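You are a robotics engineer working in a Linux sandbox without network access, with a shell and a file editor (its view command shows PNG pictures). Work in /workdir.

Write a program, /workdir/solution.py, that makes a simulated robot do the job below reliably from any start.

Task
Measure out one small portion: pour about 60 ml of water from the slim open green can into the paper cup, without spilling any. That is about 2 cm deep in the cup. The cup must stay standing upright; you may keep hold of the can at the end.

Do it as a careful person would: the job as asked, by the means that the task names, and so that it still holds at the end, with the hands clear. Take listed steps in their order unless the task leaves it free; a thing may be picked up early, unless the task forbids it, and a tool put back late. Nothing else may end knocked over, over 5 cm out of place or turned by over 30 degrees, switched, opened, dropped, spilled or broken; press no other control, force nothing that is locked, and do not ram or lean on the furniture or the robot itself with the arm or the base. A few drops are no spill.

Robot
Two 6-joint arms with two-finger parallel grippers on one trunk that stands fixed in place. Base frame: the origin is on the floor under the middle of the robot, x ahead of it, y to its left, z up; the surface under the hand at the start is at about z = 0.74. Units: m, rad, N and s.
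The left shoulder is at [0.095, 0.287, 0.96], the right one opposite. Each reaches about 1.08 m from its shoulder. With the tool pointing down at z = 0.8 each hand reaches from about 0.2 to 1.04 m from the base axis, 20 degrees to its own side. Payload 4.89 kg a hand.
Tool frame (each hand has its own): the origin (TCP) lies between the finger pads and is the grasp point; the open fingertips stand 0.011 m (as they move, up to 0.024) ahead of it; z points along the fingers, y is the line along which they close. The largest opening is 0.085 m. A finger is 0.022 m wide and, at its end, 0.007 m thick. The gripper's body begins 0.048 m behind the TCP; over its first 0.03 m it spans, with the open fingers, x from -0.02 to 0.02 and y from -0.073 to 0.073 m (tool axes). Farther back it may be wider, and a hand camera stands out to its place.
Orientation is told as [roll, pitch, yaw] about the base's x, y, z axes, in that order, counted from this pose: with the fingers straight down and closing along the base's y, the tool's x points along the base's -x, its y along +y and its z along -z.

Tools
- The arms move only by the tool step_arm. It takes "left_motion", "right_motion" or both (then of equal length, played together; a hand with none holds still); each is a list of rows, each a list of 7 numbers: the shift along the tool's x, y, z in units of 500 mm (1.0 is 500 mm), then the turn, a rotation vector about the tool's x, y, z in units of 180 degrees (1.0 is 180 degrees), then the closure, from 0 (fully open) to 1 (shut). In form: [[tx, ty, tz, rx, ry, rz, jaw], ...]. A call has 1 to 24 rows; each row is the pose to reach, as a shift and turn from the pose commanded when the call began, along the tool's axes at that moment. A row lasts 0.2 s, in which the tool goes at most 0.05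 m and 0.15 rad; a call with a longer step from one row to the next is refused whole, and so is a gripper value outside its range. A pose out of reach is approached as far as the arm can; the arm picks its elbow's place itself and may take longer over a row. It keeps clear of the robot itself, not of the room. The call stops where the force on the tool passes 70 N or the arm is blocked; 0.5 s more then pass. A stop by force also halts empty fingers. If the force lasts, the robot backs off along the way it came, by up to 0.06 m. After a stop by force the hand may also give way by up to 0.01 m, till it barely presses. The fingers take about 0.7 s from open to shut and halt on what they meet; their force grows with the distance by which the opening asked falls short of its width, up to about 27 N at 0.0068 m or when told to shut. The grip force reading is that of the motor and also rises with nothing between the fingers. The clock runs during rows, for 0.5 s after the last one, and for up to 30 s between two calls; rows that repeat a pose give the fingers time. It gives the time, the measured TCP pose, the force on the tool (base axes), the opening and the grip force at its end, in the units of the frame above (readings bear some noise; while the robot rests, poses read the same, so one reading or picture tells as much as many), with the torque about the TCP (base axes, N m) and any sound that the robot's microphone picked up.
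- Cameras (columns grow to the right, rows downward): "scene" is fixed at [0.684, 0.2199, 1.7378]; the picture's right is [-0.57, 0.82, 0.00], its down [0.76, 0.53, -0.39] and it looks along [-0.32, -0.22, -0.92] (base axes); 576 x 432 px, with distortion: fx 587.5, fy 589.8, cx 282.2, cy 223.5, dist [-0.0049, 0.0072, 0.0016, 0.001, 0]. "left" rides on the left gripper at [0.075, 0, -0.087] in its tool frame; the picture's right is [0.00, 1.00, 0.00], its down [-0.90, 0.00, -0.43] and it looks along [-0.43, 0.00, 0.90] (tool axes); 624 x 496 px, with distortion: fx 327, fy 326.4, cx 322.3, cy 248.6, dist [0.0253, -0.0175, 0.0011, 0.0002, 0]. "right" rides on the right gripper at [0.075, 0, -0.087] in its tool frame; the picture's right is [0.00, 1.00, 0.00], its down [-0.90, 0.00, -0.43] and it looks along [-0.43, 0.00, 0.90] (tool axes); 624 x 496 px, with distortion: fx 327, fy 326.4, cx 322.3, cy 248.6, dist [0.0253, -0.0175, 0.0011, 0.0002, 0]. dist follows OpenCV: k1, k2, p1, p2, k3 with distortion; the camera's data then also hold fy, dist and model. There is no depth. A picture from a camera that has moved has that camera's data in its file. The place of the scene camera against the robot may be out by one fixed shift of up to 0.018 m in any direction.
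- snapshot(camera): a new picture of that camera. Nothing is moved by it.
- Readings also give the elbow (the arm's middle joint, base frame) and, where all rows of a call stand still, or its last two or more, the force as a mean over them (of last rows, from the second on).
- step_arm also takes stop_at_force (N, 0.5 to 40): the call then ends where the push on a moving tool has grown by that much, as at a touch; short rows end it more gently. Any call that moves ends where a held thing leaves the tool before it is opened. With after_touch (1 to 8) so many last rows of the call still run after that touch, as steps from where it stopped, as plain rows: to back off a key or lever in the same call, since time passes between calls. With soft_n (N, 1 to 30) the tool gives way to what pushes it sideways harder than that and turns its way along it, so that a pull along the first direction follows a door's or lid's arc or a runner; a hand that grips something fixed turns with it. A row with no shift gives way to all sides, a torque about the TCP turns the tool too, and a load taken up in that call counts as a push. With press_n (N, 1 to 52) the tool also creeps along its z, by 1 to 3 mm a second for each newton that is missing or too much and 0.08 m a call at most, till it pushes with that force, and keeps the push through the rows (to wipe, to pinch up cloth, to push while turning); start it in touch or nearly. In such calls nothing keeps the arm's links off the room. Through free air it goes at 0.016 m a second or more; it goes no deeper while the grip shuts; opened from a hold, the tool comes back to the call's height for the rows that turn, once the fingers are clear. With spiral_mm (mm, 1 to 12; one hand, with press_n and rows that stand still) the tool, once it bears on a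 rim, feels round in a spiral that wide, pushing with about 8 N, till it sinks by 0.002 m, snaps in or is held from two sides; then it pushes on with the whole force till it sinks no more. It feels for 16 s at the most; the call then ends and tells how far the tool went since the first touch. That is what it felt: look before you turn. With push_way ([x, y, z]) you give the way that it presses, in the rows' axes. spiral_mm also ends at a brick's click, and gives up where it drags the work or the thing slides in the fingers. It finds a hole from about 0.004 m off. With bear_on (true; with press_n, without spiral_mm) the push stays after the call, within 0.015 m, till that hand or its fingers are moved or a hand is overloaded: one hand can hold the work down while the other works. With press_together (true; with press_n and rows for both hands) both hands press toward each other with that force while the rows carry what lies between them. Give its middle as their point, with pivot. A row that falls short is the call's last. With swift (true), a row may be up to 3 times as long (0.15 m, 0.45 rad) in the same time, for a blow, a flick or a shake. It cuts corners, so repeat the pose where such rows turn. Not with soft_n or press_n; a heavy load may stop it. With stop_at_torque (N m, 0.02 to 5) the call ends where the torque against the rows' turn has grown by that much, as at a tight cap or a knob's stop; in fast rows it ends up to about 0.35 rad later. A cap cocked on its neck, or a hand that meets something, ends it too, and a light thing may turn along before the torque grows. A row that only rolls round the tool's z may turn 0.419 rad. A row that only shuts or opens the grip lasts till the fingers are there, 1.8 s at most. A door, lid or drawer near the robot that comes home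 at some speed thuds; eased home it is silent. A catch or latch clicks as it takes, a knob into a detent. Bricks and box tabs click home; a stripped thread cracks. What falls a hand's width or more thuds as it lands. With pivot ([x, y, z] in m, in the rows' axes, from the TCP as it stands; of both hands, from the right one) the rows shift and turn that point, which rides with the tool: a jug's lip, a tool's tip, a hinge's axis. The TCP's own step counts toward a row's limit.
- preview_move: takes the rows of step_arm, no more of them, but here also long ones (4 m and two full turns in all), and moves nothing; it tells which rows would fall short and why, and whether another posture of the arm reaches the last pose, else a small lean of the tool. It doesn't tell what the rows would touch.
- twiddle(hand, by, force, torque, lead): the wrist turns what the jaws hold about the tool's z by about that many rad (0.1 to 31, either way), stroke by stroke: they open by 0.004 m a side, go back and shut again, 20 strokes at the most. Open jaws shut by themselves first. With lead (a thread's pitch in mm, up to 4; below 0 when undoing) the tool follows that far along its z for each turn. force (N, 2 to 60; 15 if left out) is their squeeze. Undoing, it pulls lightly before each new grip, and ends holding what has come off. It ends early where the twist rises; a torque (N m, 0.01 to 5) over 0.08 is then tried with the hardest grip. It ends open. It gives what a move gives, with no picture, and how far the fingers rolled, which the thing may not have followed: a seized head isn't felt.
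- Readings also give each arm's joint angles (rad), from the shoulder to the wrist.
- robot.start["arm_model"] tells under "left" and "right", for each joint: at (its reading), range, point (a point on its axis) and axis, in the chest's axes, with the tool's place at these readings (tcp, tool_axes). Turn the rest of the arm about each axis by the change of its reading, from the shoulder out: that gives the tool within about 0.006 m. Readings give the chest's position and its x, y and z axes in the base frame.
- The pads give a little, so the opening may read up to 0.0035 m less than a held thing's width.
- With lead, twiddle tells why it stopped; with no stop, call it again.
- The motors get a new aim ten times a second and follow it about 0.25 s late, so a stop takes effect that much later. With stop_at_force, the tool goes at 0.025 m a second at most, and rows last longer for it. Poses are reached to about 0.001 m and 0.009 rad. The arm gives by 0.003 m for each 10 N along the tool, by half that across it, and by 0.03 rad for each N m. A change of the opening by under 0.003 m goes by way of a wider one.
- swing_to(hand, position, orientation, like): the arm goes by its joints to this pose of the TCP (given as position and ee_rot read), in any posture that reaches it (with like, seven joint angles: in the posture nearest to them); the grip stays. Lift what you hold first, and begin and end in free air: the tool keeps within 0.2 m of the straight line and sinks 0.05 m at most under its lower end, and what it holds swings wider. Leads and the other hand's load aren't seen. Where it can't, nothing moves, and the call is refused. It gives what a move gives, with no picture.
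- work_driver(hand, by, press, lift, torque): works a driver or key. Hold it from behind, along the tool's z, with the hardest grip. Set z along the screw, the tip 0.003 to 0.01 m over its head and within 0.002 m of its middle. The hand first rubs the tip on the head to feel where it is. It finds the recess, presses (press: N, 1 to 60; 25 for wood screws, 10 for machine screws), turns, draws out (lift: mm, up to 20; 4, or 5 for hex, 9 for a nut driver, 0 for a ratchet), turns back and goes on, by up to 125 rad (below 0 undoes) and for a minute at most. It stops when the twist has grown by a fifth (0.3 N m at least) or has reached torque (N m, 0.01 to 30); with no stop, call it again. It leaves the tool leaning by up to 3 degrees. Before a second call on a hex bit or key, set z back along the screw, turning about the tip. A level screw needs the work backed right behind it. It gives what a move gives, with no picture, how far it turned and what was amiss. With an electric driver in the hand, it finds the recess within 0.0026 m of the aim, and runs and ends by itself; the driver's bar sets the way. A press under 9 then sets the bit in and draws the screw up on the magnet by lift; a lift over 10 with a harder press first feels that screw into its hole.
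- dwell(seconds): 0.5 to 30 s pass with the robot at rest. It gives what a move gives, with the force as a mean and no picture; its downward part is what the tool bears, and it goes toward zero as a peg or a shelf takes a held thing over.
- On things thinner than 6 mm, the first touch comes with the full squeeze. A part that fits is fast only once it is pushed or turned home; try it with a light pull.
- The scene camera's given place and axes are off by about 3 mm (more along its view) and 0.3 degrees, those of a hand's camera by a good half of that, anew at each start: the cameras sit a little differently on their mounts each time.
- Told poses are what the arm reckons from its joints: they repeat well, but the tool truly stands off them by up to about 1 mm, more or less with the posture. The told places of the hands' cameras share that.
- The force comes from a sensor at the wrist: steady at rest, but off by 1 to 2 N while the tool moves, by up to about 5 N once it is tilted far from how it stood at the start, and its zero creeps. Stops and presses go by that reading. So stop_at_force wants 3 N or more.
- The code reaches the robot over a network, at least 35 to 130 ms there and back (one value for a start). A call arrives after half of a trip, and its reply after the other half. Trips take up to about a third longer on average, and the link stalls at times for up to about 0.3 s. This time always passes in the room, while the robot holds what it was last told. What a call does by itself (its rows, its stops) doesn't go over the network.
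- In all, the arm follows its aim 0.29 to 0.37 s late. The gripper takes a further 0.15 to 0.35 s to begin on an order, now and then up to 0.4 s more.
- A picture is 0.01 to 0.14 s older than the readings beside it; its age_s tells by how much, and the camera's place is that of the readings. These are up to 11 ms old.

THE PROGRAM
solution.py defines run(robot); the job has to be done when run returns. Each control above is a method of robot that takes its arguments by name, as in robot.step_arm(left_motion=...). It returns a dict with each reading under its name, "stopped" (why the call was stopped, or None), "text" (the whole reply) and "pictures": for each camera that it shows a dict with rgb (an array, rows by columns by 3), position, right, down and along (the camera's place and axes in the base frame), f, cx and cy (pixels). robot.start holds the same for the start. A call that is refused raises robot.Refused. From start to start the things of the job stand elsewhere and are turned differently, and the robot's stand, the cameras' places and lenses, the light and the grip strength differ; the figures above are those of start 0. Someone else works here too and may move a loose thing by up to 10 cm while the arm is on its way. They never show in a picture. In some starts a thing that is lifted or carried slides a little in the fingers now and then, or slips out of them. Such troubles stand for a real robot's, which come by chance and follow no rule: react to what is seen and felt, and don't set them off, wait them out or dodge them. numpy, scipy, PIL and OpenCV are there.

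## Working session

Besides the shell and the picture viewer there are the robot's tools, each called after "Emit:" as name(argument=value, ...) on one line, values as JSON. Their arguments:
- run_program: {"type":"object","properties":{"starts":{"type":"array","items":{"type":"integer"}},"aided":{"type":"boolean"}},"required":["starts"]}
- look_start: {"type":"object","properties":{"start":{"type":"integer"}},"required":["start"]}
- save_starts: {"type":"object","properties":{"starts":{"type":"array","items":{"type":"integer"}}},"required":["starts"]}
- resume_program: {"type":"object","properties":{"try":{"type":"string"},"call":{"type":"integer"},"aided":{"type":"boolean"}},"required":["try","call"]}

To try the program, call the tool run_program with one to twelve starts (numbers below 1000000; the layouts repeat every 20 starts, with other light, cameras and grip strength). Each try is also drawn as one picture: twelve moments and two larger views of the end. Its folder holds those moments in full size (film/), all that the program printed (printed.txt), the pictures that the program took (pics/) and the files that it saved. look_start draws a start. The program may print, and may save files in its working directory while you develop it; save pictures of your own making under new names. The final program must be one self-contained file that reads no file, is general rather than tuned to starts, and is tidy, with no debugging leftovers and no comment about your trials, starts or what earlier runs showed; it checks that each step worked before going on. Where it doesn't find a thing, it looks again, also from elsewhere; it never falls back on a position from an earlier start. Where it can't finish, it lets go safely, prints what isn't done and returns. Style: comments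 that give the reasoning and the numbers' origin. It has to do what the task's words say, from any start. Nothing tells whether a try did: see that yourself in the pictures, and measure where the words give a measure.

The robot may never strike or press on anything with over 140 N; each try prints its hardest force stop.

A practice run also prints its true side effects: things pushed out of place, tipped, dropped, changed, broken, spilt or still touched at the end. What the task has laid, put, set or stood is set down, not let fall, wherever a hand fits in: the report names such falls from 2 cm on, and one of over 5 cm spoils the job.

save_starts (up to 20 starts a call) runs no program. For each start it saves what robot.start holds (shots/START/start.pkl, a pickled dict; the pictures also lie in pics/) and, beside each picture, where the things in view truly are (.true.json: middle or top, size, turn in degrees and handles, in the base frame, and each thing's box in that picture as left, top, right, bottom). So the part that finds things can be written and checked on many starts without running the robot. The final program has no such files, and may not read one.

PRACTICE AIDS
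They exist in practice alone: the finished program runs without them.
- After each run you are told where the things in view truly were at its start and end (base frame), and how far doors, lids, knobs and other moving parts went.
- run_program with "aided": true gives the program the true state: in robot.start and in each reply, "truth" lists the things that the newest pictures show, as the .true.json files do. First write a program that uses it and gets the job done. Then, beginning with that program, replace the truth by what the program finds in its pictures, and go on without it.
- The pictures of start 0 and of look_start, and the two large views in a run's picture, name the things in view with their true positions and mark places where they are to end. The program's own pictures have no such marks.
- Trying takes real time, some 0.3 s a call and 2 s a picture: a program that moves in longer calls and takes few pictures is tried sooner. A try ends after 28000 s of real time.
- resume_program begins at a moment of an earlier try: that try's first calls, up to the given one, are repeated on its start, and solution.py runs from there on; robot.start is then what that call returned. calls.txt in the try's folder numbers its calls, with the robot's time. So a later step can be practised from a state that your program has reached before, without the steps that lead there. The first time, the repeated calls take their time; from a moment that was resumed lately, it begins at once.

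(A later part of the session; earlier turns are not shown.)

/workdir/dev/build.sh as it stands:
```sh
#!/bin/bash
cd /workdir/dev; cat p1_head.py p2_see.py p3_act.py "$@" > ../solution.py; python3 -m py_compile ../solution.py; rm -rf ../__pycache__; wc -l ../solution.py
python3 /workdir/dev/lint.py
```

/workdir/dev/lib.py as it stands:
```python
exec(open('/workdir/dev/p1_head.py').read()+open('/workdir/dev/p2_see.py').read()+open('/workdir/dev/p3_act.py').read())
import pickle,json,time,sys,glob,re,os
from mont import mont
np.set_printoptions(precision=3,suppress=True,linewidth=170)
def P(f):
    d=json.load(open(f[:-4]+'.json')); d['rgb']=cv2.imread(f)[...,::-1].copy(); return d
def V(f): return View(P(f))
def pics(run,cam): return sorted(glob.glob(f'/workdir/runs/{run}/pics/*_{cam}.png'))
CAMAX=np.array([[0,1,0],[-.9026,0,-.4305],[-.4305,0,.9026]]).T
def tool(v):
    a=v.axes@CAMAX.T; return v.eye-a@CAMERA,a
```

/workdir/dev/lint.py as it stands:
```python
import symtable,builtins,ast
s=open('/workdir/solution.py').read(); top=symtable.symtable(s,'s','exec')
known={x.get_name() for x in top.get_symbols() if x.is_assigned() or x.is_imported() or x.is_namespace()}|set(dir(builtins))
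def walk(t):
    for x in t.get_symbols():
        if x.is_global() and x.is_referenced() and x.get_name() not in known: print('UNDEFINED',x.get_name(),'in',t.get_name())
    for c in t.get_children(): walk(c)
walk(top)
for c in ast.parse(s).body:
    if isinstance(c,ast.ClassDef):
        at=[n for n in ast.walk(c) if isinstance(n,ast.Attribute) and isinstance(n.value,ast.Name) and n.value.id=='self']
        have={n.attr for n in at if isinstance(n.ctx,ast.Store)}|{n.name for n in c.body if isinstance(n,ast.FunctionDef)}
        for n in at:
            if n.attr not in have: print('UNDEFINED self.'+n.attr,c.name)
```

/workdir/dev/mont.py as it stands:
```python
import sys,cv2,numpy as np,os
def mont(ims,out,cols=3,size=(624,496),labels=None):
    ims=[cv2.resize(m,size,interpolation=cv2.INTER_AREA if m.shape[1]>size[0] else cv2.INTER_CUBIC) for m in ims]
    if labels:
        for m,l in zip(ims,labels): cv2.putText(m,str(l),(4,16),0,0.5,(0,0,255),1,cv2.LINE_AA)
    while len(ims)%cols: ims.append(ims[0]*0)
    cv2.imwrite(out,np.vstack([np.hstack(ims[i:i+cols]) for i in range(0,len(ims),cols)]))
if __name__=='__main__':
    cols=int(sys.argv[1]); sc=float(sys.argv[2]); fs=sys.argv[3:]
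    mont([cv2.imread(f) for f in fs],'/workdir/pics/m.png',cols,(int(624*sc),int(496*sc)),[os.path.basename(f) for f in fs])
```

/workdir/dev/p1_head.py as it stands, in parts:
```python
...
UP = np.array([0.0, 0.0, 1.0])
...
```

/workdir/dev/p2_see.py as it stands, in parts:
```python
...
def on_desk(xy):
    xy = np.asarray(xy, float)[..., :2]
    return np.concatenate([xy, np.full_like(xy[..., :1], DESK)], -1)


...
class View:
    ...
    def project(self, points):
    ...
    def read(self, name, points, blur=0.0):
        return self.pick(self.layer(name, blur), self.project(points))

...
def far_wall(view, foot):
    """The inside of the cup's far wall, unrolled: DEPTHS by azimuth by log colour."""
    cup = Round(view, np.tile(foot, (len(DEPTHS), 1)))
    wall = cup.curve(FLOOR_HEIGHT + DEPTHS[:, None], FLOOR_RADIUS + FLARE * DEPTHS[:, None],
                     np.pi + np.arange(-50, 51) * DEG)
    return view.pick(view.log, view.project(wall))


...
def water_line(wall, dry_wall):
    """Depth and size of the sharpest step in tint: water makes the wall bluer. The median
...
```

```bash
cd /workdir/dev; rm p2_see_old.py; ./build.sh p9_log.py
```

```text
962 ../solution.py
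```

Emit:
run_program(starts=[41,43,46,48,50,54,58])

```text
start 41: the program ran to its end; ended at 171 s after 127 calls; force stops 0; side effects: none; picture: runs/024_start41/film.png
truly, at the start (base frame, m): open slim can middle [0.664, -0.079, 0.817], turned -143.0 degrees; paper cup middle [0.437, 0.236, 0.796], turned -170.0 degrees; back sanitizer bottle pump middle [0.529, 0.37, 0.942], slid to -0.0 (shut 0.0, open 0.013); front sanitizer bottle pump middle [0.5, 0.462, 0.95], slid to -0.0 (shut 0.0, open 0.013); back sanitizer bottle middle [0.532, 0.372, 0.831], turned -160.0 degrees; front sanitizer bottle middle [0.497, 0.459, 0.835], turned 172.0 degrees; acrylic pen tray middle [0.748, 0.394, 0.764], turned -157.0 degrees; marker cap middle [0.53, 0.269, 0.75], turned 46.0 degrees; marker middle [0.563, 0.235, 0.749], turned 46.0 degrees; plastic fork middle [0.636, 0.188, 0.744], turned 139.0 degrees; space key middle [0.639, -0.001, 0.754], slid to 0.0 (shut 0.0, open 0.003); second alt key middle [0.698, -0.041, 0.754], slid to 0.0 (shut 0.0, open 0.003); alt key middle [0.58, 0.039, 0.754], slid to 0.0 (shut 0.0, open 0.003); letter n key middle [0.664, 0.005, 0.755], slid to 0.0 (shut 0.0, open 0.003); letter b key middle [0.648, 0.016, 0.755], slid to 0.0 (shut 0.0, open 0.003); system key middle [0.718, -0.054, 0.754], slid to 0.0 (shut 0.0, open 0.003)
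truly, at the end (base frame, m): open slim can middle [0.483, 0.052, 0.858], turned -168.0 degrees; paper cup middle [0.437, 0.236, 0.796], turned -170.0 degrees; control key middle [0.541, 0.066, 0.754], slid to 0.0 (shut 0.0, open 0.003); function key middle [0.561, 0.052, 0.754], slid to 0.0 (shut 0.0, open 0.003); shift key middle [0.56, 0.076, 0.755], slid to 0.0 (shut 0.0, open 0.003); caps key middle [0.566, 0.094, 0.756], slid to 0.0 (shut 0.0, open 0.003); alt key middle [0.58, 0.039, 0.754], slid to 0.0 (shut 0.0, open 0.003); letter z key middle [0.585, 0.059, 0.755], slid to 0.0 (shut 0.0, open 0.003); letter a key middle [0.588, 0.08, 0.756], slid to 0.0 (shut 0.0, open 0.003); tab key middle [0.575, 0.112, 0.757], slid to 0.0 (shut 0.0, open 0.003); letter x key middle [0.601, 0.048, 0.755], slid to 0.0 (shut 0.0, open 0.003); letter q key middle [0.595, 0.098, 0.757], slid to 0.0 (shut 0.0, open 0.003); letter s key middle [0.604, 0.069, 0.756], slid to 0.0 (shut 0.0, open 0.003); tick key middle [0.582, 0.13, 0.758], slid to 0.0 (shut 0.0, open 0.003); one key middle [0.597, 0.119, 0.758], slid to 0.0 (shut 0.0, open 0.003); letter w key middle [0.61, 0.087, 0.757], slid to 0.0 (shut 0.0, open 0.003)
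truly, parts that move: back sanitizer bottle pump slides from 0 (shut) to 13 (open) mm: -0 at the start, -0 to -0 on the way, -0 at the end; front sanitizer bottle pump slides from 0 (shut) to 13 (open) mm: -0 at the start, -0 to -0 on the way, -0 at the end; space key slides from 0 (shut) to 3 (open) mm: 0 at the start, 0 to 0 on the way, 0 at the end; second alt key slides from 0 (shut) to 3 (open) mm: 0 at the start, 0 to 0 on the way, 0 at the end; alt key slides from 0 (shut) to 3 (open) mm: 0 at the start, 0 to 0 on the way, 0 at the end; letter n key slides from 0 (shut) to 3 (open) mm: 0 at the start, 0 to 0 on the way, 0 at the end; letter b key slides from 0 (shut) to 3 (open) mm: 0 at the start, 0 to 0 on the way, 0 at the end; system key slides from 0 (shut) to 3 (open) mm: 0 at the start, 0 to 0 on the way, 0 at the end
Poured about 59 ml, going by the water line.

start 43: the program ran to its end; ended at 269 s after 191 calls; force stops 0; side effects: none; picture: runs/024_start43/film.png
truly, at the start (base frame, m): open slim can middle [0.714, -0.08, 0.817], turned -143.0 degrees; paper cup middle [0.39, -0.059, 0.796], turned 170.0 degrees; back sanitizer bottle pump middle [0.579, 0.37, 0.942], slid to -0.0 (shut 0.0, open 0.013); back sanitizer bottle middle [0.583, 0.371, 0.831], turned -160.0 degrees; tick key middle [0.632, 0.13, 0.758], slid to 0.0 (shut 0.0, open 0.003); escape key middle [0.644, 0.148, 0.759], slid to 0.0 (shut 0.0, open 0.003); tab key middle [0.625, 0.111, 0.757], slid to 0.0 (shut 0.0, open 0.003); caps key middle [0.616, 0.094, 0.756], slid to 0.0 (shut 0.0, open 0.003); one key middle [0.648, 0.119, 0.758], slid to 0.0 (shut 0.0, open 0.003); marker middle [0.614, 0.235, 0.749], turned 46.0 degrees; marker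 cap middle [0.58, 0.269, 0.75], turned 46.0 degrees; shift key middle [0.61, 0.076, 0.755], slid to 0.0 (shut 0.0, open 0.003); control key middle [0.591, 0.066, 0.754], slid to 0.0 (shut 0.0, open 0.003); letter q key middle [0.645, 0.098, 0.757], slid to 0.0 (shut 0.0, open 0.003); letter a key middle [0.638, 0.08, 0.756], slid to 0.0 (shut 0.0, open 0.003); two key middle [0.663, 0.108, 0.758], slid to 0.0 (shut 0.0, open 0.003)
truly, at the end (base frame, m): open slim can middle [0.542, -0.174, 0.858], turned -131.0 degrees; paper cup middle [0.39, -0.059, 0.796], turned 170.0 degrees; front sanitizer bottle pump middle [0.55, 0.461, 0.95], slid to -0.0 (shut 0.0, open 0.013); back sanitizer bottle pump middle [0.579, 0.37, 0.942], slid to -0.0 (shut 0.0, open 0.013); space key middle [0.689, -0.001, 0.754], slid to 0.0 (shut 0.0, open 0.003); alt key middle [0.63, 0.039, 0.754], slid to 0.0 (shut 0.0, open 0.003); function key middle [0.611, 0.052, 0.754], slid to 0.0 (shut 0.0, open 0.003); letter v key middle [0.682, 0.026, 0.755], slid to 0.0 (shut 0.0, open 0.003); control key middle [0.591, 0.066, 0.754], slid to 0.0 (shut 0.0, open 0.003); letter c key middle [0.667, 0.037, 0.755], slid to 0.0 (shut 0.0, open 0.003); letter b key middle [0.698, 0.016, 0.755], slid to 0.0 (shut 0.0, open 0.003); second alt key middle [0.748, -0.041, 0.754], slid to 0.0 (shut 0.0, open 0.003); letter x key middle [0.651, 0.048, 0.755], slid to 0.0 (shut 0.0, open 0.003); letter n key middle [0.714, 0.005, 0.755], slid to 0.0 (shut 0.0, open 0.003); letter z key middle [0.635, 0.058, 0.755], slid to 0.0 (shut 0.0, open 0.003); letter m key middle [0.729, -0.006, 0.755], slid to 0.0 (shut 0.0, open 0.003)
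truly, parts that move: back sanitizer bottle pump slides from 0 (shut) to 13 (open) mm: -0 at the start, -0 to -0 on the way, -0 at the end; tick key slides from 0 (shut) to 3 (open) mm: 0 at the start, 0 to 0 on the way, 0 at the end; escape key slides from 0 (shut) to 3 (open) mm: 0 at the start, 0 to 0 on the way, 0 at the end; tab key slides from 0 (shut) to 3 (open) mm: 0 at the start, 0 to 0 on the way, 0 at the end; caps key slides from 0 (shut) to 3 (open) mm: 0 at the start, 0 to 0 on the way, 0 at the end; one key slides from 0 (shut) to 3 (open) mm: 0 at the start, 0 to 0 on the way, 0 at the end; shift key slides from 0 (shut) to 3 (open) mm: 0 at the start, 0 to 0 on the way, 0 at the end; control key slides from 0 (shut) to 3 (open) mm: 0 at the start, 0 to 0 on the way, 0 at the end
Poured about 55 ml, going by the water line.

start 46: the program ran to its end; ended at 165 s after 123 calls; force stops 0; side effects: none; picture: runs/024_start46/film.png
truly, at the start (base frame, m): open slim can middle [0.664, -0.03, 0.817], turned -143.0 degrees; paper cup middle [0.226, 0.085, 0.796], turned -175.0 degrees; back sanitizer bottle pump middle [0.529, 0.42, 0.942], slid to -0.0 (shut 0.0, open 0.013); front sanitizer bottle pump middle [0.5, 0.511, 0.95], slid to -0.0 (shut 0.0, open 0.013); back sanitizer bottle middle [0.533, 0.421, 0.831], turned -160.0 degrees; escape key middle [0.594, 0.198, 0.759], slid to 0.0 (shut 0.0, open 0.003); tick key middle [0.582, 0.18, 0.758], slid to 0.0 (shut 0.0, open 0.003); marker middle [0.564, 0.285, 0.749], turned 46.0 degrees; tab key middle [0.575, 0.161, 0.757], slid to 0.0 (shut 0.0, open 0.003); marker cap middle [0.53, 0.319, 0.75], turned 46.0 degrees; one key middle [0.598, 0.169, 0.758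], slid to 0.0 (shut 0.0, open 0.003); caps key middle [0.566, 0.144, 0.756], slid to 0.0 (shut 0.0, open 0.003); letter q key middle [0.595, 0.148, 0.757], slid to 0.0 (shut 0.0, open 0.003); function one key middle [0.626, 0.176, 0.759], slid to 0.0 (shut 0.0, open 0.003); shift key middle [0.56, 0.126, 0.755], slid to 0.0 (shut 0.0, open 0.003); two key middle [0.613, 0.158, 0.758], slid to 0.0 (shut 0.0, open 0.003)
truly, at the end (base frame, m): open slim can middle [0.401, 0.019, 0.851], turned -110.0 degrees; paper cup middle [0.226, 0.085, 0.796], turned -175.0 degrees; control key middle [0.541, 0.116, 0.754], slid to 0.0 (shut 0.0, open 0.003); function key middle [0.561, 0.102, 0.754], slid to 0.0 (shut 0.0, open 0.003); shift key middle [0.56, 0.126, 0.755], slid to 0.0 (shut 0.0, open 0.003); alt key middle [0.58, 0.089, 0.754], slid to 0.0 (shut 0.0, open 0.003); back sanitizer bottle pump middle [0.529, 0.42, 0.942], slid to -0.0 (shut 0.0, open 0.013); letter z key middle [0.585, 0.109, 0.755], slid to 0.0 (shut 0.0, open 0.003); caps key middle [0.566, 0.144, 0.756], slid to 0.0 (shut 0.0, open 0.003); front sanitizer bottle pump middle [0.5, 0.511, 0.95], slid to -0.0 (shut 0.0, open 0.013); letter x key middle [0.601, 0.098, 0.755], slid to 0.0 (shut 0.0, open 0.003); letter a key middle [0.588, 0.13, 0.756], slid to 0.0 (shut 0.0, open 0.003); tab key middle [0.575, 0.161, 0.757], slid to 0.0 (shut 0.0, open 0.003); letter s key middle [0.604, 0.119, 0.756], slid to 0.0 (shut 0.0, open 0.003); letter c key middle [0.617, 0.087, 0.755], slid to 0.0 (shut 0.0, open 0.003); letter q key middle [0.595, 0.148, 0.757], slid to 0.0 (shut 0.0, open 0.003)
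truly, parts that move: back sanitizer bottle pump slides from 0 (shut) to 13 (open) mm: -0 at the start, -0 to -0 on the way, -0 at the end; front sanitizer bottle pump slides from 0 (shut) to 13 (open) mm: -0 at the start, -0 to -0 on the way, -0 at the end; escape key slides from 0 (shut) to 3 (open) mm: 0 at the start, 0 to 0 on the way, 0 at the end; tick key slides from 0 (shut) to 3 (open) mm: 0 at the start, 0 to 0 on the way, 0 at the end; tab key slides from 0 (shut) to 3 (open) mm: 0 at the start, 0 to 0 on the way, 0 at the end; one key slides from 0 (shut) to 3 (open) mm: 0 at the start, 0 to 0 on the way, 0 at the end; caps key slides from 0 (shut) to 3 (open) mm: 0 at the start, 0 to 0 on the way, 0 at the end; letter q key slides from 0 (shut) to 3 (open) mm: 0 at the start, 0 to 0 on the way, 0 at the end
Poured about 57 ml, going by the water line.

start 48: the program ran to its end; ended at 166 s after 118 calls; force stops 0; side effects: none; picture: runs/024_start48/film.png
truly, at the start (base frame, m): open slim can middle [0.664, -0.08, 0.817], turned -143.0 degrees; paper cup middle [0.262, 0.083, 0.796], turned -120.0 degrees; back sanitizer bottle pump middle [0.529, 0.37, 0.942], slid to -0.0 (shut 0.0, open 0.013); back sanitizer bottle middle [0.533, 0.371, 0.831], turned -160.0 degrees; escape key middle [0.594, 0.148, 0.759], slid to 0.0 (shut 0.0, open 0.003); tick key middle [0.582, 0.13, 0.758], slid to 0.0 (shut 0.0, open 0.003); tab key middle [0.575, 0.111, 0.757], slid to 0.0 (shut 0.0, open 0.003); one key middle [0.598, 0.119, 0.758], slid to 0.0 (shut 0.0, open 0.003); caps key middle [0.566, 0.094, 0.756], slid to 0.0 (shut 0.0, open 0.003); function one key middle [0.626, 0.126, 0.759], slid to 0.0 (shut 0.0, open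 0.003); letter q key middle [0.595, 0.098, 0.757], slid to 0.0 (shut 0.0, open 0.003); two key middle [0.613, 0.108, 0.758], slid to 0.0 (shut 0.0, open 0.003); marker middle [0.564, 0.235, 0.749], turned 46.0 degrees; shift key middle [0.56, 0.076, 0.755], slid to 0.0 (shut 0.0, open 0.003); letter a key middle [0.588, 0.08, 0.756], slid to 0.0 (shut 0.0, open 0.003); letter w key middle [0.61, 0.087, 0.757], slid to 0.0 (shut 0.0, open 0.003)
truly, at the end (base frame, m): open slim can middle [0.43, -0.015, 0.857], turned -125.0 degrees; paper cup middle [0.262, 0.083, 0.796], turned -120.0 degrees; control key middle [0.541, 0.066, 0.754], slid to 0.0 (shut 0.0, open 0.003); function key middle [0.561, 0.052, 0.754], slid to 0.0 (shut 0.0, open 0.003); shift key middle [0.56, 0.076, 0.755], slid to 0.0 (shut 0.0, open 0.003); alt key middle [0.58, 0.039, 0.754], slid to 0.0 (shut 0.0, open 0.003); letter z key middle [0.585, 0.059, 0.755], slid to 0.0 (shut 0.0, open 0.003); caps key middle [0.566, 0.094, 0.756], slid to 0.0 (shut 0.0, open 0.003); letter x key middle [0.601, 0.048, 0.755], slid to 0.0 (shut 0.0, open 0.003); letter a key middle [0.588, 0.08, 0.756], slid to 0.0 (shut 0.0, open 0.003); front sanitizer bottle pump middle [0.5, 0.461, 0.95], slid to -0.0 (shut 0.0, open 0.013); tab key middle [0.575, 0.111, 0.757], slid to 0.0 (shut 0.0, open 0.003); letter s key middle [0.604, 0.069, 0.756], slid to 0.0 (shut 0.0, open 0.003); letter c key middle [0.617, 0.037, 0.755], slid to 0.0 (shut 0.0, open 0.003); letter q key middle [0.595, 0.098, 0.757], slid to 0.0 (shut 0.0, open 0.003); back sanitizer bottle pump middle [0.529, 0.37, 0.942], slid to -0.0 (shut 0.0, open 0.013)
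truly, parts that move: back sanitizer bottle pump slides from 0 (shut) to 13 (open) mm: -0 at the start, -0 to -0 on the way, -0 at the end; escape key slides from 0 (shut) to 3 (open) mm: 0 at the start, 0 to 0 on the way, 0 at the end; tick key slides from 0 (shut) to 3 (open) mm: 0 at the start, 0 to 0 on the way, 0 at the end; tab key slides from 0 (shut) to 3 (open) mm: 0 at the start, 0 to 0 on the way, 0 at the end; one key slides from 0 (shut) to 3 (open) mm: 0 at the start, 0 to 0 on the way, 0 at the end; caps key slides from 0 (shut) to 3 (open) mm: 0 at the start, 0 to 0 on the way, 0 at the end; function one key slides from 0 (shut) to 3 (open) mm: 0 at the start, 0 to 0 on the way, 0 at the end; letter q key slides from 0 (shut) to 3 (open) mm: 0 at the start, 0 to 0 on the way, 0 at the end
Poured about 58 ml, going by the water line.

start 50: the program ran to its end; ended at 166 s after 124 calls; force stops 0; side effects: none; picture: runs/024_start50/film.png
truly, at the start (base frame, m): open slim can middle [0.664, -0.13, 0.817], turned -143.0 degrees; paper cup middle [0.293, 0.008, 0.796], turned 50.0 degrees; back sanitizer bottle pump middle [0.529, 0.32, 0.942], slid to -0.0 (shut 0.0, open 0.013); front sanitizer bottle pump middle [0.5, 0.411, 0.95], slid to -0.0 (shut 0.0, open 0.013); back sanitizer bottle middle [0.533, 0.321, 0.831], turned -160.0 degrees; escape key middle [0.594, 0.098, 0.759], slid to 0.0 (shut 0.0, open 0.003); tick key middle [0.582, 0.08, 0.758], slid to 0.0 (shut 0.0, open 0.003); marker middle [0.564, 0.185, 0.749], turned 46.0 degrees; tab key middle [0.575, 0.061, 0.757], slid to 0.0 (shut 0.0, open 0.003); one key middle [0.598, 0.069, 0.758], slid to 0.0 (shut 0.0, open 0.003); function one key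 middle [0.626, 0.076, 0.759], slid to 0.0 (shut 0.0, open 0.003); marker cap middle [0.53, 0.219, 0.75], turned 46.0 degrees; caps key middle [0.566, 0.044, 0.756], slid to 0.0 (shut 0.0, open 0.003); two key middle [0.613, 0.058, 0.758], slid to 0.0 (shut 0.0, open 0.003); letter q key middle [0.595, 0.048, 0.757], slid to 0.0 (shut 0.0, open 0.003); function two key middle [0.641, 0.066, 0.759], slid to 0.0 (shut 0.0, open 0.003)
truly, at the end (base frame, m): open slim can middle [0.452, -0.097, 0.856], turned -130.0 degrees; paper cup middle [0.293, 0.008, 0.796], turned 50.0 degrees; control key middle [0.541, 0.016, 0.754], slid to 0.0 (shut 0.0, open 0.003); function key middle [0.561, 0.002, 0.754], slid to 0.0 (shut 0.0, open 0.003); alt key middle [0.58, -0.011, 0.754], slid to 0.0 (shut 0.0, open 0.003); shift key middle [0.56, 0.026, 0.755], slid to 0.0 (shut 0.0, open 0.003); letter z key middle [0.585, 0.009, 0.755], slid to 0.0 (shut 0.0, open 0.003); letter x key middle [0.601, -0.002, 0.755], slid to 0.0 (shut 0.0, open 0.003); front sanitizer bottle pump middle [0.5, 0.411, 0.95], slid to -0.0 (shut 0.0, open 0.013); caps key middle [0.566, 0.044, 0.756], slid to 0.0 (shut 0.0, open 0.003); letter c key middle [0.617, -0.013, 0.755], slid to 0.0 (shut 0.0, open 0.003); letter a key middle [0.588, 0.03, 0.756], slid to 0.0 (shut 0.0, open 0.003); letter s key middle [0.604, 0.019, 0.756], slid to 0.0 (shut 0.0, open 0.003); space key middle [0.639, -0.051, 0.754], slid to 0.0 (shut 0.0, open 0.003); letter v key middle [0.632, -0.024, 0.755], slid to 0.0 (shut 0.0, open 0.003); letter d key middle [0.619, 0.008, 0.756], slid to 0.0 (shut 0.0, open 0.003)
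truly, parts that move: back sanitizer bottle pump slides from 0 (shut) to 13 (open) mm: -0 at the start, -0 to -0 on the way, -0 at the end; front sanitizer bottle pump slides from 0 (shut) to 13 (open) mm: -0 at the start, -0 to -0 on the way, -0 at the end; escape key slides from 0 (shut) to 3 (open) mm: 0 at the start, 0 to 0 on the way, 0 at the end; tick key slides from 0 (shut) to 3 (open) mm: 0 at the start, 0 to 0 on the way, 0 at the end; tab key slides from 0 (shut) to 3 (open) mm: 0 at the start, 0 to 0 on the way, 0 at the end; one key slides from 0 (shut) to 3 (open) mm: 0 at the start, 0 to 0 on the way, 0 at the end; function one key slides from 0 (shut) to 3 (open) mm: 0 at the start, 0 to 0 on the way, 0 at the end; caps key slides from 0 (shut) to 3 (open) mm: 0 at the start, 0 to 0 on the way, 0 at the end
Poured about 58 ml, going by the water line.

start 54: the program ran to its end; ended at 147 s after 118 calls; force stops 0; side effects: none; picture: runs/024_start54/film.png
truly, at the start (base frame, m): open slim can middle [0.664, -0.029, 0.817], turned -143.0 degrees; paper cup middle [0.236, 0.267, 0.796], turned -135.0 degrees; back sanitizer bottle pump middle [0.529, 0.42, 0.942], slid to -0.0 (shut 0.0, open 0.013); front sanitizer bottle pump middle [0.5, 0.512, 0.95], slid to -0.0 (shut 0.0, open 0.013); back sanitizer bottle middle [0.532, 0.422, 0.831], turned -160.0 degrees; front sanitizer bottle middle [0.497, 0.509, 0.835], turned 172.0 degrees; marker cap middle [0.53, 0.319, 0.75], turned 46.0 degrees; marker middle [0.563, 0.285, 0.749], turned 46.0 degrees; space key middle [0.639, 0.049, 0.754], slid to 0.0 (shut 0.0, open 0.003); second alt key middle [0.698, 0.009, 0.754], slid to 0.0 (shut 0.0, open 0.003);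 letter n key middle [0.664, 0.055, 0.755], slid to 0.0 (shut 0.0, open 0.003); system key middle [0.718, -0.004, 0.754], slid to 0.0 (shut 0.0, open 0.003); letter b key middle [0.648, 0.066, 0.755], slid to 0.0 (shut 0.0, open 0.003); letter m key middle [0.679, 0.045, 0.755], slid to 0.0 (shut 0.0, open 0.003); alt key middle [0.58, 0.089, 0.754], slid to 0.0 (shut 0.0, open 0.003); letter v key middle [0.632, 0.077, 0.755], slid to 0.0 (shut 0.0, open 0.003)
truly, at the end (base frame, m): open slim can middle [0.409, 0.194, 0.858], turned -119.0 degrees; paper cup middle [0.236, 0.267, 0.796], turned -135.0 degrees; control key middle [0.541, 0.116, 0.754], slid to 0.0 (shut 0.0, open 0.003); caps key middle [0.566, 0.144, 0.756], slid to 0.0 (shut 0.0, open 0.003); shift key middle [0.56, 0.126, 0.755], slid to 0.0 (shut 0.0, open 0.003); tab key middle [0.575, 0.162, 0.757], slid to 0.0 (shut 0.0, open 0.003); tick key middle [0.582, 0.18, 0.758], slid to 0.0 (shut 0.0, open 0.003); marker cap middle [0.53, 0.319, 0.75], turned 46.0 degrees; function key middle [0.561, 0.102, 0.754], slid to 0.0 (shut 0.0, open 0.003); escape key middle [0.594, 0.198, 0.759], slid to 0.0 (shut 0.0, open 0.003); marker middle [0.563, 0.285, 0.749], turned 46.0 degrees; one key middle [0.597, 0.169, 0.758], slid to 0.0 (shut 0.0, open 0.003); letter a key middle [0.588, 0.13, 0.756], slid to 0.0 (shut 0.0, open 0.003); letter q key middle [0.595, 0.148, 0.757], slid to 0.0 (shut 0.0, open 0.003); letter z key middle [0.585, 0.109, 0.755], slid to 0.0 (shut 0.0, open 0.003); back sanitizer bottle pump middle [0.529, 0.42, 0.942], slid to -0.0 (shut 0.0, open 0.013)
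truly, parts that move: back sanitizer bottle pump slides from 0 (shut) to 13 (open) mm: -0 at the start, -0 to -0 on the way, -0 at the end; front sanitizer bottle pump slides from 0 (shut) to 13 (open) mm: -0 at the start, -0 to -0 on the way, -0 at the end; space key slides from 0 (shut) to 3 (open) mm: 0 at the start, 0 to 0 on the way, 0 at the end; second alt key slides from 0 (shut) to 3 (open) mm: 0 at the start, 0 to 0 on the way, 0 at the end; letter n key slides from 0 (shut) to 3 (open) mm: 0 at the start, 0 to 0 on the way, 0 at the end; system key slides from 0 (shut) to 3 (open) mm: 0 at the start, 0 to 0 on the way, 0 at the end; letter b key slides from 0 (shut) to 3 (open) mm: 0 at the start, 0 to 0 on the way, 0 at the end; letter m key slides from 0 (shut) to 3 (open) mm: 0 at the start, 0 to 0 on the way, 0 at the end
Poured about 59 ml, going by the water line.

start 58: the program ran to its end; ended at 190 s after 134 calls; force stops 0; side effects: none; picture: runs/024_start58/film.png
truly, at the start (base frame, m): open slim can middle [0.664, -0.08, 0.817], turned -143.0 degrees; paper cup middle [0.397, 0.212, 0.796], turned -146.0 degrees; back sanitizer bottle pump middle [0.529, 0.37, 0.942], slid to -0.0 (shut 0.0, open 0.013); back sanitizer bottle middle [0.533, 0.371, 0.831], turned -160.0 degrees; front sanitizer bottle middle [0.497, 0.459, 0.835], turned 172.0 degrees; acrylic pen tray middle [0.748, 0.394, 0.764], turned -157.0 degrees; marker cap middle [0.53, 0.269, 0.75], turned 46.0 degrees; marker middle [0.564, 0.235, 0.749], turned 46.0 degrees; plastic fork middle [0.636, 0.188, 0.744], turned 138.0 degrees; escape key middle [0.594, 0.148, 0.759], slid to 0.0 (shut 0.0, open 0.003); call card middle [0.834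, 0.224, 0.74], turned -126.0 degrees; function one key middle [0.626, 0.126, 0.759], slid to 0.0 (shut 0.0, open 0.003); tick key middle [0.582, 0.13, 0.758], slid to 0.0 (shut 0.0, open 0.003); function two key middle [0.641, 0.116, 0.759], slid to 0.0 (shut 0.0, open 0.003); one key middle [0.598, 0.119, 0.758], slid to 0.0 (shut 0.0, open 0.003); tilted monitor middle [0.958, 0.085, 1.017], turned to 14.0 degrees (shut -4.0, open 20.0)
truly, at the end (base frame, m): open slim can middle [0.491, 0.048, 0.853], turned -152.0 degrees; paper cup middle [0.397, 0.212, 0.796], turned -146.0 degrees; control key middle [0.541, 0.066, 0.754], slid to 0.0 (shut 0.0, open 0.003); function key middle [0.561, 0.052, 0.754], slid to 0.0 (shut 0.0, open 0.003); shift key middle [0.56, 0.076, 0.755], slid to 0.0 (shut 0.0, open 0.003); caps key middle [0.566, 0.094, 0.756], slid to 0.0 (shut 0.0, open 0.003); alt key middle [0.58, 0.039, 0.754], slid to 0.0 (shut 0.0, open 0.003); letter z key middle [0.585, 0.059, 0.755], slid to 0.0 (shut 0.0, open 0.003); letter a key middle [0.588, 0.08, 0.756], slid to 0.0 (shut 0.0, open 0.003); tab key middle [0.575, 0.111, 0.757], slid to 0.0 (shut 0.0, open 0.003); letter x key middle [0.601, 0.048, 0.755], slid to 0.0 (shut 0.0, open 0.003); letter q key middle [0.595, 0.098, 0.757], slid to 0.0 (shut 0.0, open 0.003); letter s key middle [0.604, 0.069, 0.756], slid to 0.0 (shut 0.0, open 0.003); tick key middle [0.582, 0.13, 0.758], slid to 0.0 (shut 0.0, open 0.003); letter w key middle [0.61, 0.087, 0.757], slid to 0.0 (shut 0.0, open 0.003); one key middle [0.598, 0.119, 0.758], slid to 0.0 (shut 0.0, open 0.003)
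truly, parts that move: back sanitizer bottle pump slides from 0 (shut) to 13 (open) mm: -0 at the start, -0 to -0 on the way, -0 at the end; escape key slides from 0 (shut) to 3 (open) mm: 0 at the start, 0 to 0 on the way, 0 at the end; function one key slides from 0 (shut) to 3 (open) mm: 0 at the start, 0 to 0 on the way, 0 at the end; tick key slides from 0 (shut) to 3 (open) mm: 0 at the start, 0 to 0 on the way, 0 at the end; function two key slides from 0 (shut) to 3 (open) mm: 0 at the start, 0 to 0 on the way, 0 at the end; one key slides from 0 (shut) to 3 (open) mm: 0 at the start, 0 to 0 on the way, 0 at the end; tilted monitor turns from -4 (shut) to 20 (open) degrees: 14 at the start, 14 to 14 on the way, 14 at the end; space key slides from 0 (shut) to 3 (open) mm: 0 at the start, 0 to 0 on the way, 0 at the end
Poured about 66 ml, going by the water line.
```

```bash
cd /workdir/dev; python3 summ.py 024; grep -v -e check_cup -e near -e LINE ../runs/024_start43/log.txt | cut -c1-110 | head -75
```

```text
024_start41 can 0.47 0.57 0.69 0.58 cup 0.75 0.74 hole ['134 0.63'] held ['73/-14'] floor ['-0.5'] prev 0 head ['16', '14'] norim 0
    water 101.5 -> 117.6 10?(5) 26(11) 26(11) 41(11) 46(10) 48(10) 52(10) 54(10) 54(10) 54(10) 59(9) 59(8) tilt 84.07
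024_start43 can 0.49 0.62 0.68 0.64 cup 0.75 0.70 hole ['134 0.69'] held ['74/-9'] floor ['-1.2'] prev 0 head ['52'] norim 0
    water 111.5 -> 192.7 10?(1) 20?(3) 26(4) 25(5) 38(6) 36(6) 52(6) 52(7) 54(6) 58(7) 54(6) 54(7) 58(7) 53(6) 56(6) 54(6) 56(7) 56(6) 55(7) 56(6) 58(7) 55(6) tilt 77.11
024_start46 can 0.46 0.55 0.68 0.58 cup 0.80 0.73 hole ['128 0.62'] held ['77/-9', '72/-14'] floor ['-1.5'] prev 0 head ['70'] norim 0
    water 105.5 -> 109.3 10?(7) 20?(4) 22(7) 41(7) 44(7) 44(8) 51(7) 52(7) 52(7) 58(7) 57(9) tilt 84.23
024_start48 can 0.46 0.63 0.68 0.60 cup 0.77 0.73 hole ['133 0.68'] held ['75/-10'] floor ['-1.0'] prev 0 head ['60'] norim 0
    water 105.7 -> 112.0 10?(2) 23(6) 24(6) 30(6) 29(6) 36(5) 36(7) 53(5) 53(5) 58(7) 58(6) tilt 84.06
024_start50 can 0.44 0.57 0.70 0.63 cup 0.77 0.68 hole ['135 0.64'] held ['76/-8'] floor ['-0.5'] prev 0 head ['56'] norim 0
    water 119.4 -> 110.9 10?(1) 20?(2) 30?(4) 23(7) 32(7) 31(7) 47(7) 52(7) 52(7) 54(7) 58(7) 58(9) tilt 84.18
024_start54 can 0.47 0.64 0.66 0.62 cup 0.86 0.75 hole ['134 0.66'] held ['74/-9'] floor ['-1.2'] prev 0 head ['68'] norim 0
    water 102.5 -> 114.8 10?(1) 20?(3) 22(5) 45(7) 44(7) 53(7) 56(7) 60(7) 59(8) tilt 83.77
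024_start58 can 0.41 0.54 0.68 0.60 cup 0.79 0.74 hole ['128 0.62'] held ['76/-11', '72/-15', '68/-17'] floor ['-1.5'] prev 0 head ['28'] norim 0
    water 113.4 -> 115.3 10?(3) 16(8) 15(8) 20(5) 30(7) 30(7) 42(7) 42(7) 48(8) 49(7) 51(8) 50(8) 55(8) 55(8) 65(7) 66(8) tilt 84.52
   8.4 joints [-0.017, 0.061, 0.0, 1.826, -0.419, -1.028, -0.435]
   8.4 #4 likely cup_score [array([ 0.385, -0.061])]
   8.4 heading 52
  14.5 #9 watch_cup cup_score [ 0.3909 -0.057 ] d [5.9 4. ] score 0.75
  14.5 #9 rim True
  14.5 #9 likely can_score [array([ 0.7134, -0.0769])]
  18.1 #12 inspect_can can_score [ 0.7136 -0.079 ] d [ 0.2 -2.1] score 0.49
  18.1 #12 hole 134 0.69
  19.9 #14 reach_for_can can_score [ 0.7132 -0.0802] d [-0.4 -1.2] score 0.62
  21.2 #16 reach_for_can can_score [ 0.7126 -0.0805] d [-0.6 -0.3] score 0.76
  36.3 #29 held [73.6 -0.5 -9.4] score 0.69 w 0.0539 F 10.0 tilt 0.23
  42.5 #36 held [73.6  0.2 -9.2] score 0.74 w 0.0539 F 9.6 tilt 0.25
  44.7 #39 held [73.1 -0.  -9.8] score 0.72 w 0.0539 F 9.7 tilt 0.27
  46.7 #42 held [ 73.8   0.3 -10.1] score 0.72 w 0.0539 F 9.8 tilt 0.19
  48.7 #45 held [73.7 -0.5 -7.5] score 0.68 w 0.0539 F 9.5 tilt 0.19
  50.5 #48 held [73.4  0.2 -8.6] score 0.68 w 0.0539 F 8.8 tilt 0.17
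  56.4 #51 held [74.   0.7 -8.5] score 0.74 w 0.0539 F 9.4 tilt 57.44
  59.0 #54 held [ 73.9  -0.2 -10.2] score 0.71 w 0.0539 F 9.6 tilt 57.44
  64.3 #57 held [73.7 -0.  -9.7] score 0.64 w 0.0539 F 10.0 tilt 73.31
  66.6 #59 held [73.5 -0.3 -9.4] score 0.65 w 0.0539 F 10.1 tilt 74.11
  69.0    gauge expected -40.0 poured 0.0 seen False water 111.5
  70.7 #63 held [74.1  0.2 -8.8] score 0.64 w 0.0539 F 9.8 tilt 75.33
  72.8    gauge expected -30.0 poured 0.0 seen False water 111.5
  74.6 #67 held [73.8  0.3 -8.3] score 0.66 w 0.0539 F 9.6 tilt 76.25
  76.7    gauge expected -20.0 poured 0.0 seen False water 111.5
  78.5 #71 held [73.8  0.8 -8.4] score 0.66 w 0.0539 F 9.9 tilt 77.04
  80.9    gauge expected -10.0 poured 0.0 seen False water 111.5
  82.6 #75 held [74.4 -0.3 -7.3] score 0.65 w 0.0539 F 9.5 tilt 78.24
  84.9    gauge expected 0.0 poured 0.0 seen False water 111.5
  86.6 #79 held [74.  -0.5 -7.8] score 0.66 w 0.0539 F 9.8 tilt 79.20
  88.8    gauge expected 10.0 poured 10.0 seen False water 111.5
  90.5 #83 held [73.6  0.3 -8.3] score 0.67 w 0.0539 F 9.3 tilt 79.94
  95.8    gauge expected 20.0 poured 20.0 seen False water 111.5
  97.5 #87 held [74.1  0.3 -9. ] score 0.68 w 0.0539 F 9.6 tilt 80.86
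 102.7    gauge expected 30.0 poured 25.5 seen True water 111.5
 107.5    gauge expected 25.5 poured 24.7 seen True water 107.0
 109.2 #93 held [73.5  0.2 -9.3] score 0.69 w 0.0539 F 9.7 tilt 82.00
 114.4    gauge expected 35.5 poured 37.8 seen True water 107.0
 119.2    gauge expected 37.8 poured 35.6 seen True water 109.4
 121.0 #99 held [73.9  0.7 -7.9] score 0.68 w 0.0539 F 9.5 tilt 83.13
 126.2    gauge expected 47.8 poured 51.5 seen True water 109.4
 131.0    gauge expected 51.5 poured 51.5 seen True water 113.0
 132.3 #105 held [73.8 -0.  -8. ] score 0.68 w 0.0539 F 9.2 tilt 83.69
 137.6    gauge expected 55.7 poured 54.5 seen True water 113.0
 142.4    gauge expected 55.7 poured 57.7 seen True water 113.0
 152.1    gauge expected 57.7 poured 53.8 seen True water 114.9
 152.1 #114 held [73.7 -0.3 -8.2] score 0.66 w 0.0539 F 9.7 tilt 0.13
 154.1 #117 held [73.7 -0.3 -8.4] score 0.67 w 0.0539 F 9.2 tilt 0.17
 155.9 #120 held [73.7 -0.3 -8.2] score 0.67 w 0.0539 F 9.4 tilt 0.17
 163.2 #124 held [74.1  0.7 -7.5] score 0.68 w 0.0539 F 8.7 tilt 67.78
 165.8 #127 held [74.   0.5 -8.5] score 0.66 w 0.0539 F 9.6 tilt 67.78
 170.0 #130 held [74.3 -0.  -9. ] score 0.66 w 0.0539 F 9.4 tilt 78.16
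 172.2 #132 held [74.1  0.7 -8.3] score 0.67 w 0.0539 F 9.2 tilt 79.07
 177.4    gauge expected 13.8 poured 54.5 seen True water 114.9
 179.1 #136 held [74.  -0.5 -7.2] score 0.67 w 0.0539 F 9.1 tilt 80.27
 184.2    gauge expected 23.8 poured 58.4 seen True water 114.9
 194.5    gauge expected 58.4 poured 53.0 seen True water 149.6
 194.5 #144 held [74.1 -0.5 -9.2] score 0.69 w 0.0539 F 9.0 tilt 0.21
 196.3 #147 held [74.2 -0.3 -9.6] score 0.67 w 0.0539 F 9.4 tilt 0.21
 197.9 #150 held [74.1 -0.5 -9.2] score 0.68 w 0.0539 F 8.6 tilt 0.21
 204.0 #153 held [73.8 -0.  -8.7] score 0.69 w 0.0539 F 9.3 tilt 61.58
 206.7 #156 held [74.3 -0.  -9.4] score 0.68 w 0.0539 F 9.3 tilt 61.47
 211.6 #159 held [73.5  0.7 -7.7] score 0.66 w 0.0539 F 9.2 tilt 74.62
 213.6 #161 held [74. -0. -9.] score 0.65 w 0.0539 F 9.1 tilt 75.86
 218.8    gauge expected 13.0 poured 56.1 seen True water 149.6
 223.6    gauge expected 56.1 poured 54.5 seen True water 192.7
 224.9 #167 held [73.9  0.5 -7.9] score 0.66 w 0.0539 F 9.1 tilt 75.86
 230.1    gauge expected 59.1 poured 56.1 seen True water 192.7
 231.4 #171 held [73.7  0.2 -8. ] score 0.67 w 0.0539 F 9.0 tilt 76.26
 236.5    gauge expected 62.1 poured 56.1 seen True water 192.7
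 237.8 #175 held [73.8  0.3 -9. ] score 0.66 w 0.0539 F 9.3 tilt 76.77
 243.1    gauge expected 65.1 poured 55.3 seen True water 192.7
 244.4 #179 held [73.7  0.5 -9. ] score 0.65 w 0.0539 F 9.3 tilt 76.77
 249.6    gauge expected 68.1 poured 56.1 seen True water 192.7
 250.9 #183 held [73.5  0.5 -7.8] score 0.67 w 0.0539 F 9.3 tilt 77.11
```

```bash
cd /workdir/dev; cat t_lv3.py; cat > t_noise.py <<'E'
from lib import *
def walls(run):
    """dry wall and all gauged walls of a logged run"""
    L=open(f'../runs/{run}/log.txt').read().splitlines(); Lf=pics(run,'left')
    calls=open(f'../runs/{run}/calls.txt').read().splitlines()
    m=[re.search(r'watch_cup cup_score \[\s*(\S+)\s+(\S+)\s*\]',l) for l in L]; m=[x for x in m if x][-1]; cup=on_desk([float(m[1]),float(m[2])])
    return L,Lf,calls,cup
if __name__=='__main__':
    L,Lf,calls,cup=walls('024_start43'); print(len(Lf),sum('check_cup' in l or 'watch_cup' in l for l in L),Lf[:3],Lf[-1]); print(calls[8:11])
E
python3 t_noise.py
```

```text
from lib import *
rows=[]
for run in sys.argv[1:]:
    t=open(f'../runs/{run}/log.txt').read(); cup=on_desk([float(x) for x in re.findall(r'watch_cup cup_score \[(.*?)\]',t)[-1].split()])
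    n=t.count('LINE'); fs=pics(run,'left'); dry=far_wall(V(fs[-n-1]),cup); a=[];b=[]
    for f in ([fs[-n-1]]+fs[-9:]):
        v=V(f); w=far_wall(v,cup); d,s=water_line(w,dry); c=v.project(cup+.06*UP).astype(int)
        im=cv2.resize(v.picture['rgb'][c[1]-55:c[1]+55,c[0]-55:c[0]+55,::-1],(300,300),interpolation=cv2.INTER_CUBIC); im=cv2.normalize(im,None,0,255,cv2.NORM_MINMAX)
        ch=cv2.GaussianBlur((w-dry)[...,2]-(w-dry)[...,0],(0,0),2); ch-=np.median(ch[-40:]); g=cv2.applyColorMap(np.clip(ch*1500+60,0,255).astype(np.uint8),cv2.COLORMAP_TURBO); g=cv2.resize(g,(300,216))
        y=int((d+.008)/.00025); cv2.line(g,(0,y),(25,y),(255,255,255),1); cv2.putText(im,'%.1f %.2f'%(d*1e3,s),(2,14),0,.5,(0,0,255),1)
        a.append(np.vstack([im,g]))
    rows+= [np.hstack(a[:5]),np.hstack(a[5:])]
cv2.imwrite('../pics/m.png',np.vstack(rows))
47 46 ['/workdir/runs/024_start43/pics/000_left.png', '/workdir/runs/024_start43/pics/011_left.png', '/workdir/runs/024_start43/pics/040_left.png'] /workdir/runs/024_start43/pics/220_left.png
['9 14.6 s snapshot', '10 16.8 s preview_move', '11 18.1 s step_arm']
```

```bash
cd /workdir/dev; cat > t_noise.py <<'E'
from lib import *
def walls(run):
    L=open(f'../runs/{run}/log.txt').read().splitlines(); Lf=pics(run,'left')[1:]; i=-1; out=[]; dry=None; prev=None
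    for l in L:
        m=re.search(r'watch_cup cup_score \[\s*(\S+)\s+(\S+)\s*\]',l)
        if m: cup=on_desk([float(m[1]),float(m[2])])
        if m or 'check_cup' in l: i+=1
        if 'LINE' in l:
            if dry is None: dry=Lf[i-1]
            out.append((Lf[i],float(l.split()[-1])))
    return cup,dry,out
if __name__=='__main__':
    cup,dry,out=walls(sys.argv[1]); D=far_wall(V(dry),cup); a=[]
    for f,t in [(dry,0)]+out[int(sys.argv[2]):][:9]:
        v=V(f); w=far_wall(v,cup); d,s=water_line(w,D); c=v.project(cup+.06*UP).astype(int)
        im=cv2.resize(v.picture['rgb'][c[1]-50:c[1]+50,c[0]-50:c[0]+50,::-1],(260,260),interpolation=cv2.INTER_CUBIC); im=cv2.normalize(im,None,0,255,cv2.NORM_MINMAX)
        ch=cv2.GaussianBlur((w-D)[...,2]-(w-D)[...,0],(0,0),2); ch-=np.median(ch[-40:]); g=cv2.applyColorMap(np.clip(ch*1500+60,0,255).astype(np.uint8),cv2.COLORMAP_TURBO); g=cv2.resize(g,(260,216))
        y=int((d+.008)/.00025); cv2.line(g,(0,y),(25,y),(255,255,255),1); cv2.putText(im,'%.1f %.2f t%.0f'%(d*1e3,s,t),(2,14),0,.5,(0,0,255),1)
        a.append(np.vstack([im,g]))
    cv2.imwrite('../pics/m.png',np.vstack([np.hstack(a[:5]),np.hstack(a[5:])]))
E
python3 t_noise.py 024_start43 12
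```

```text
(no output)
```

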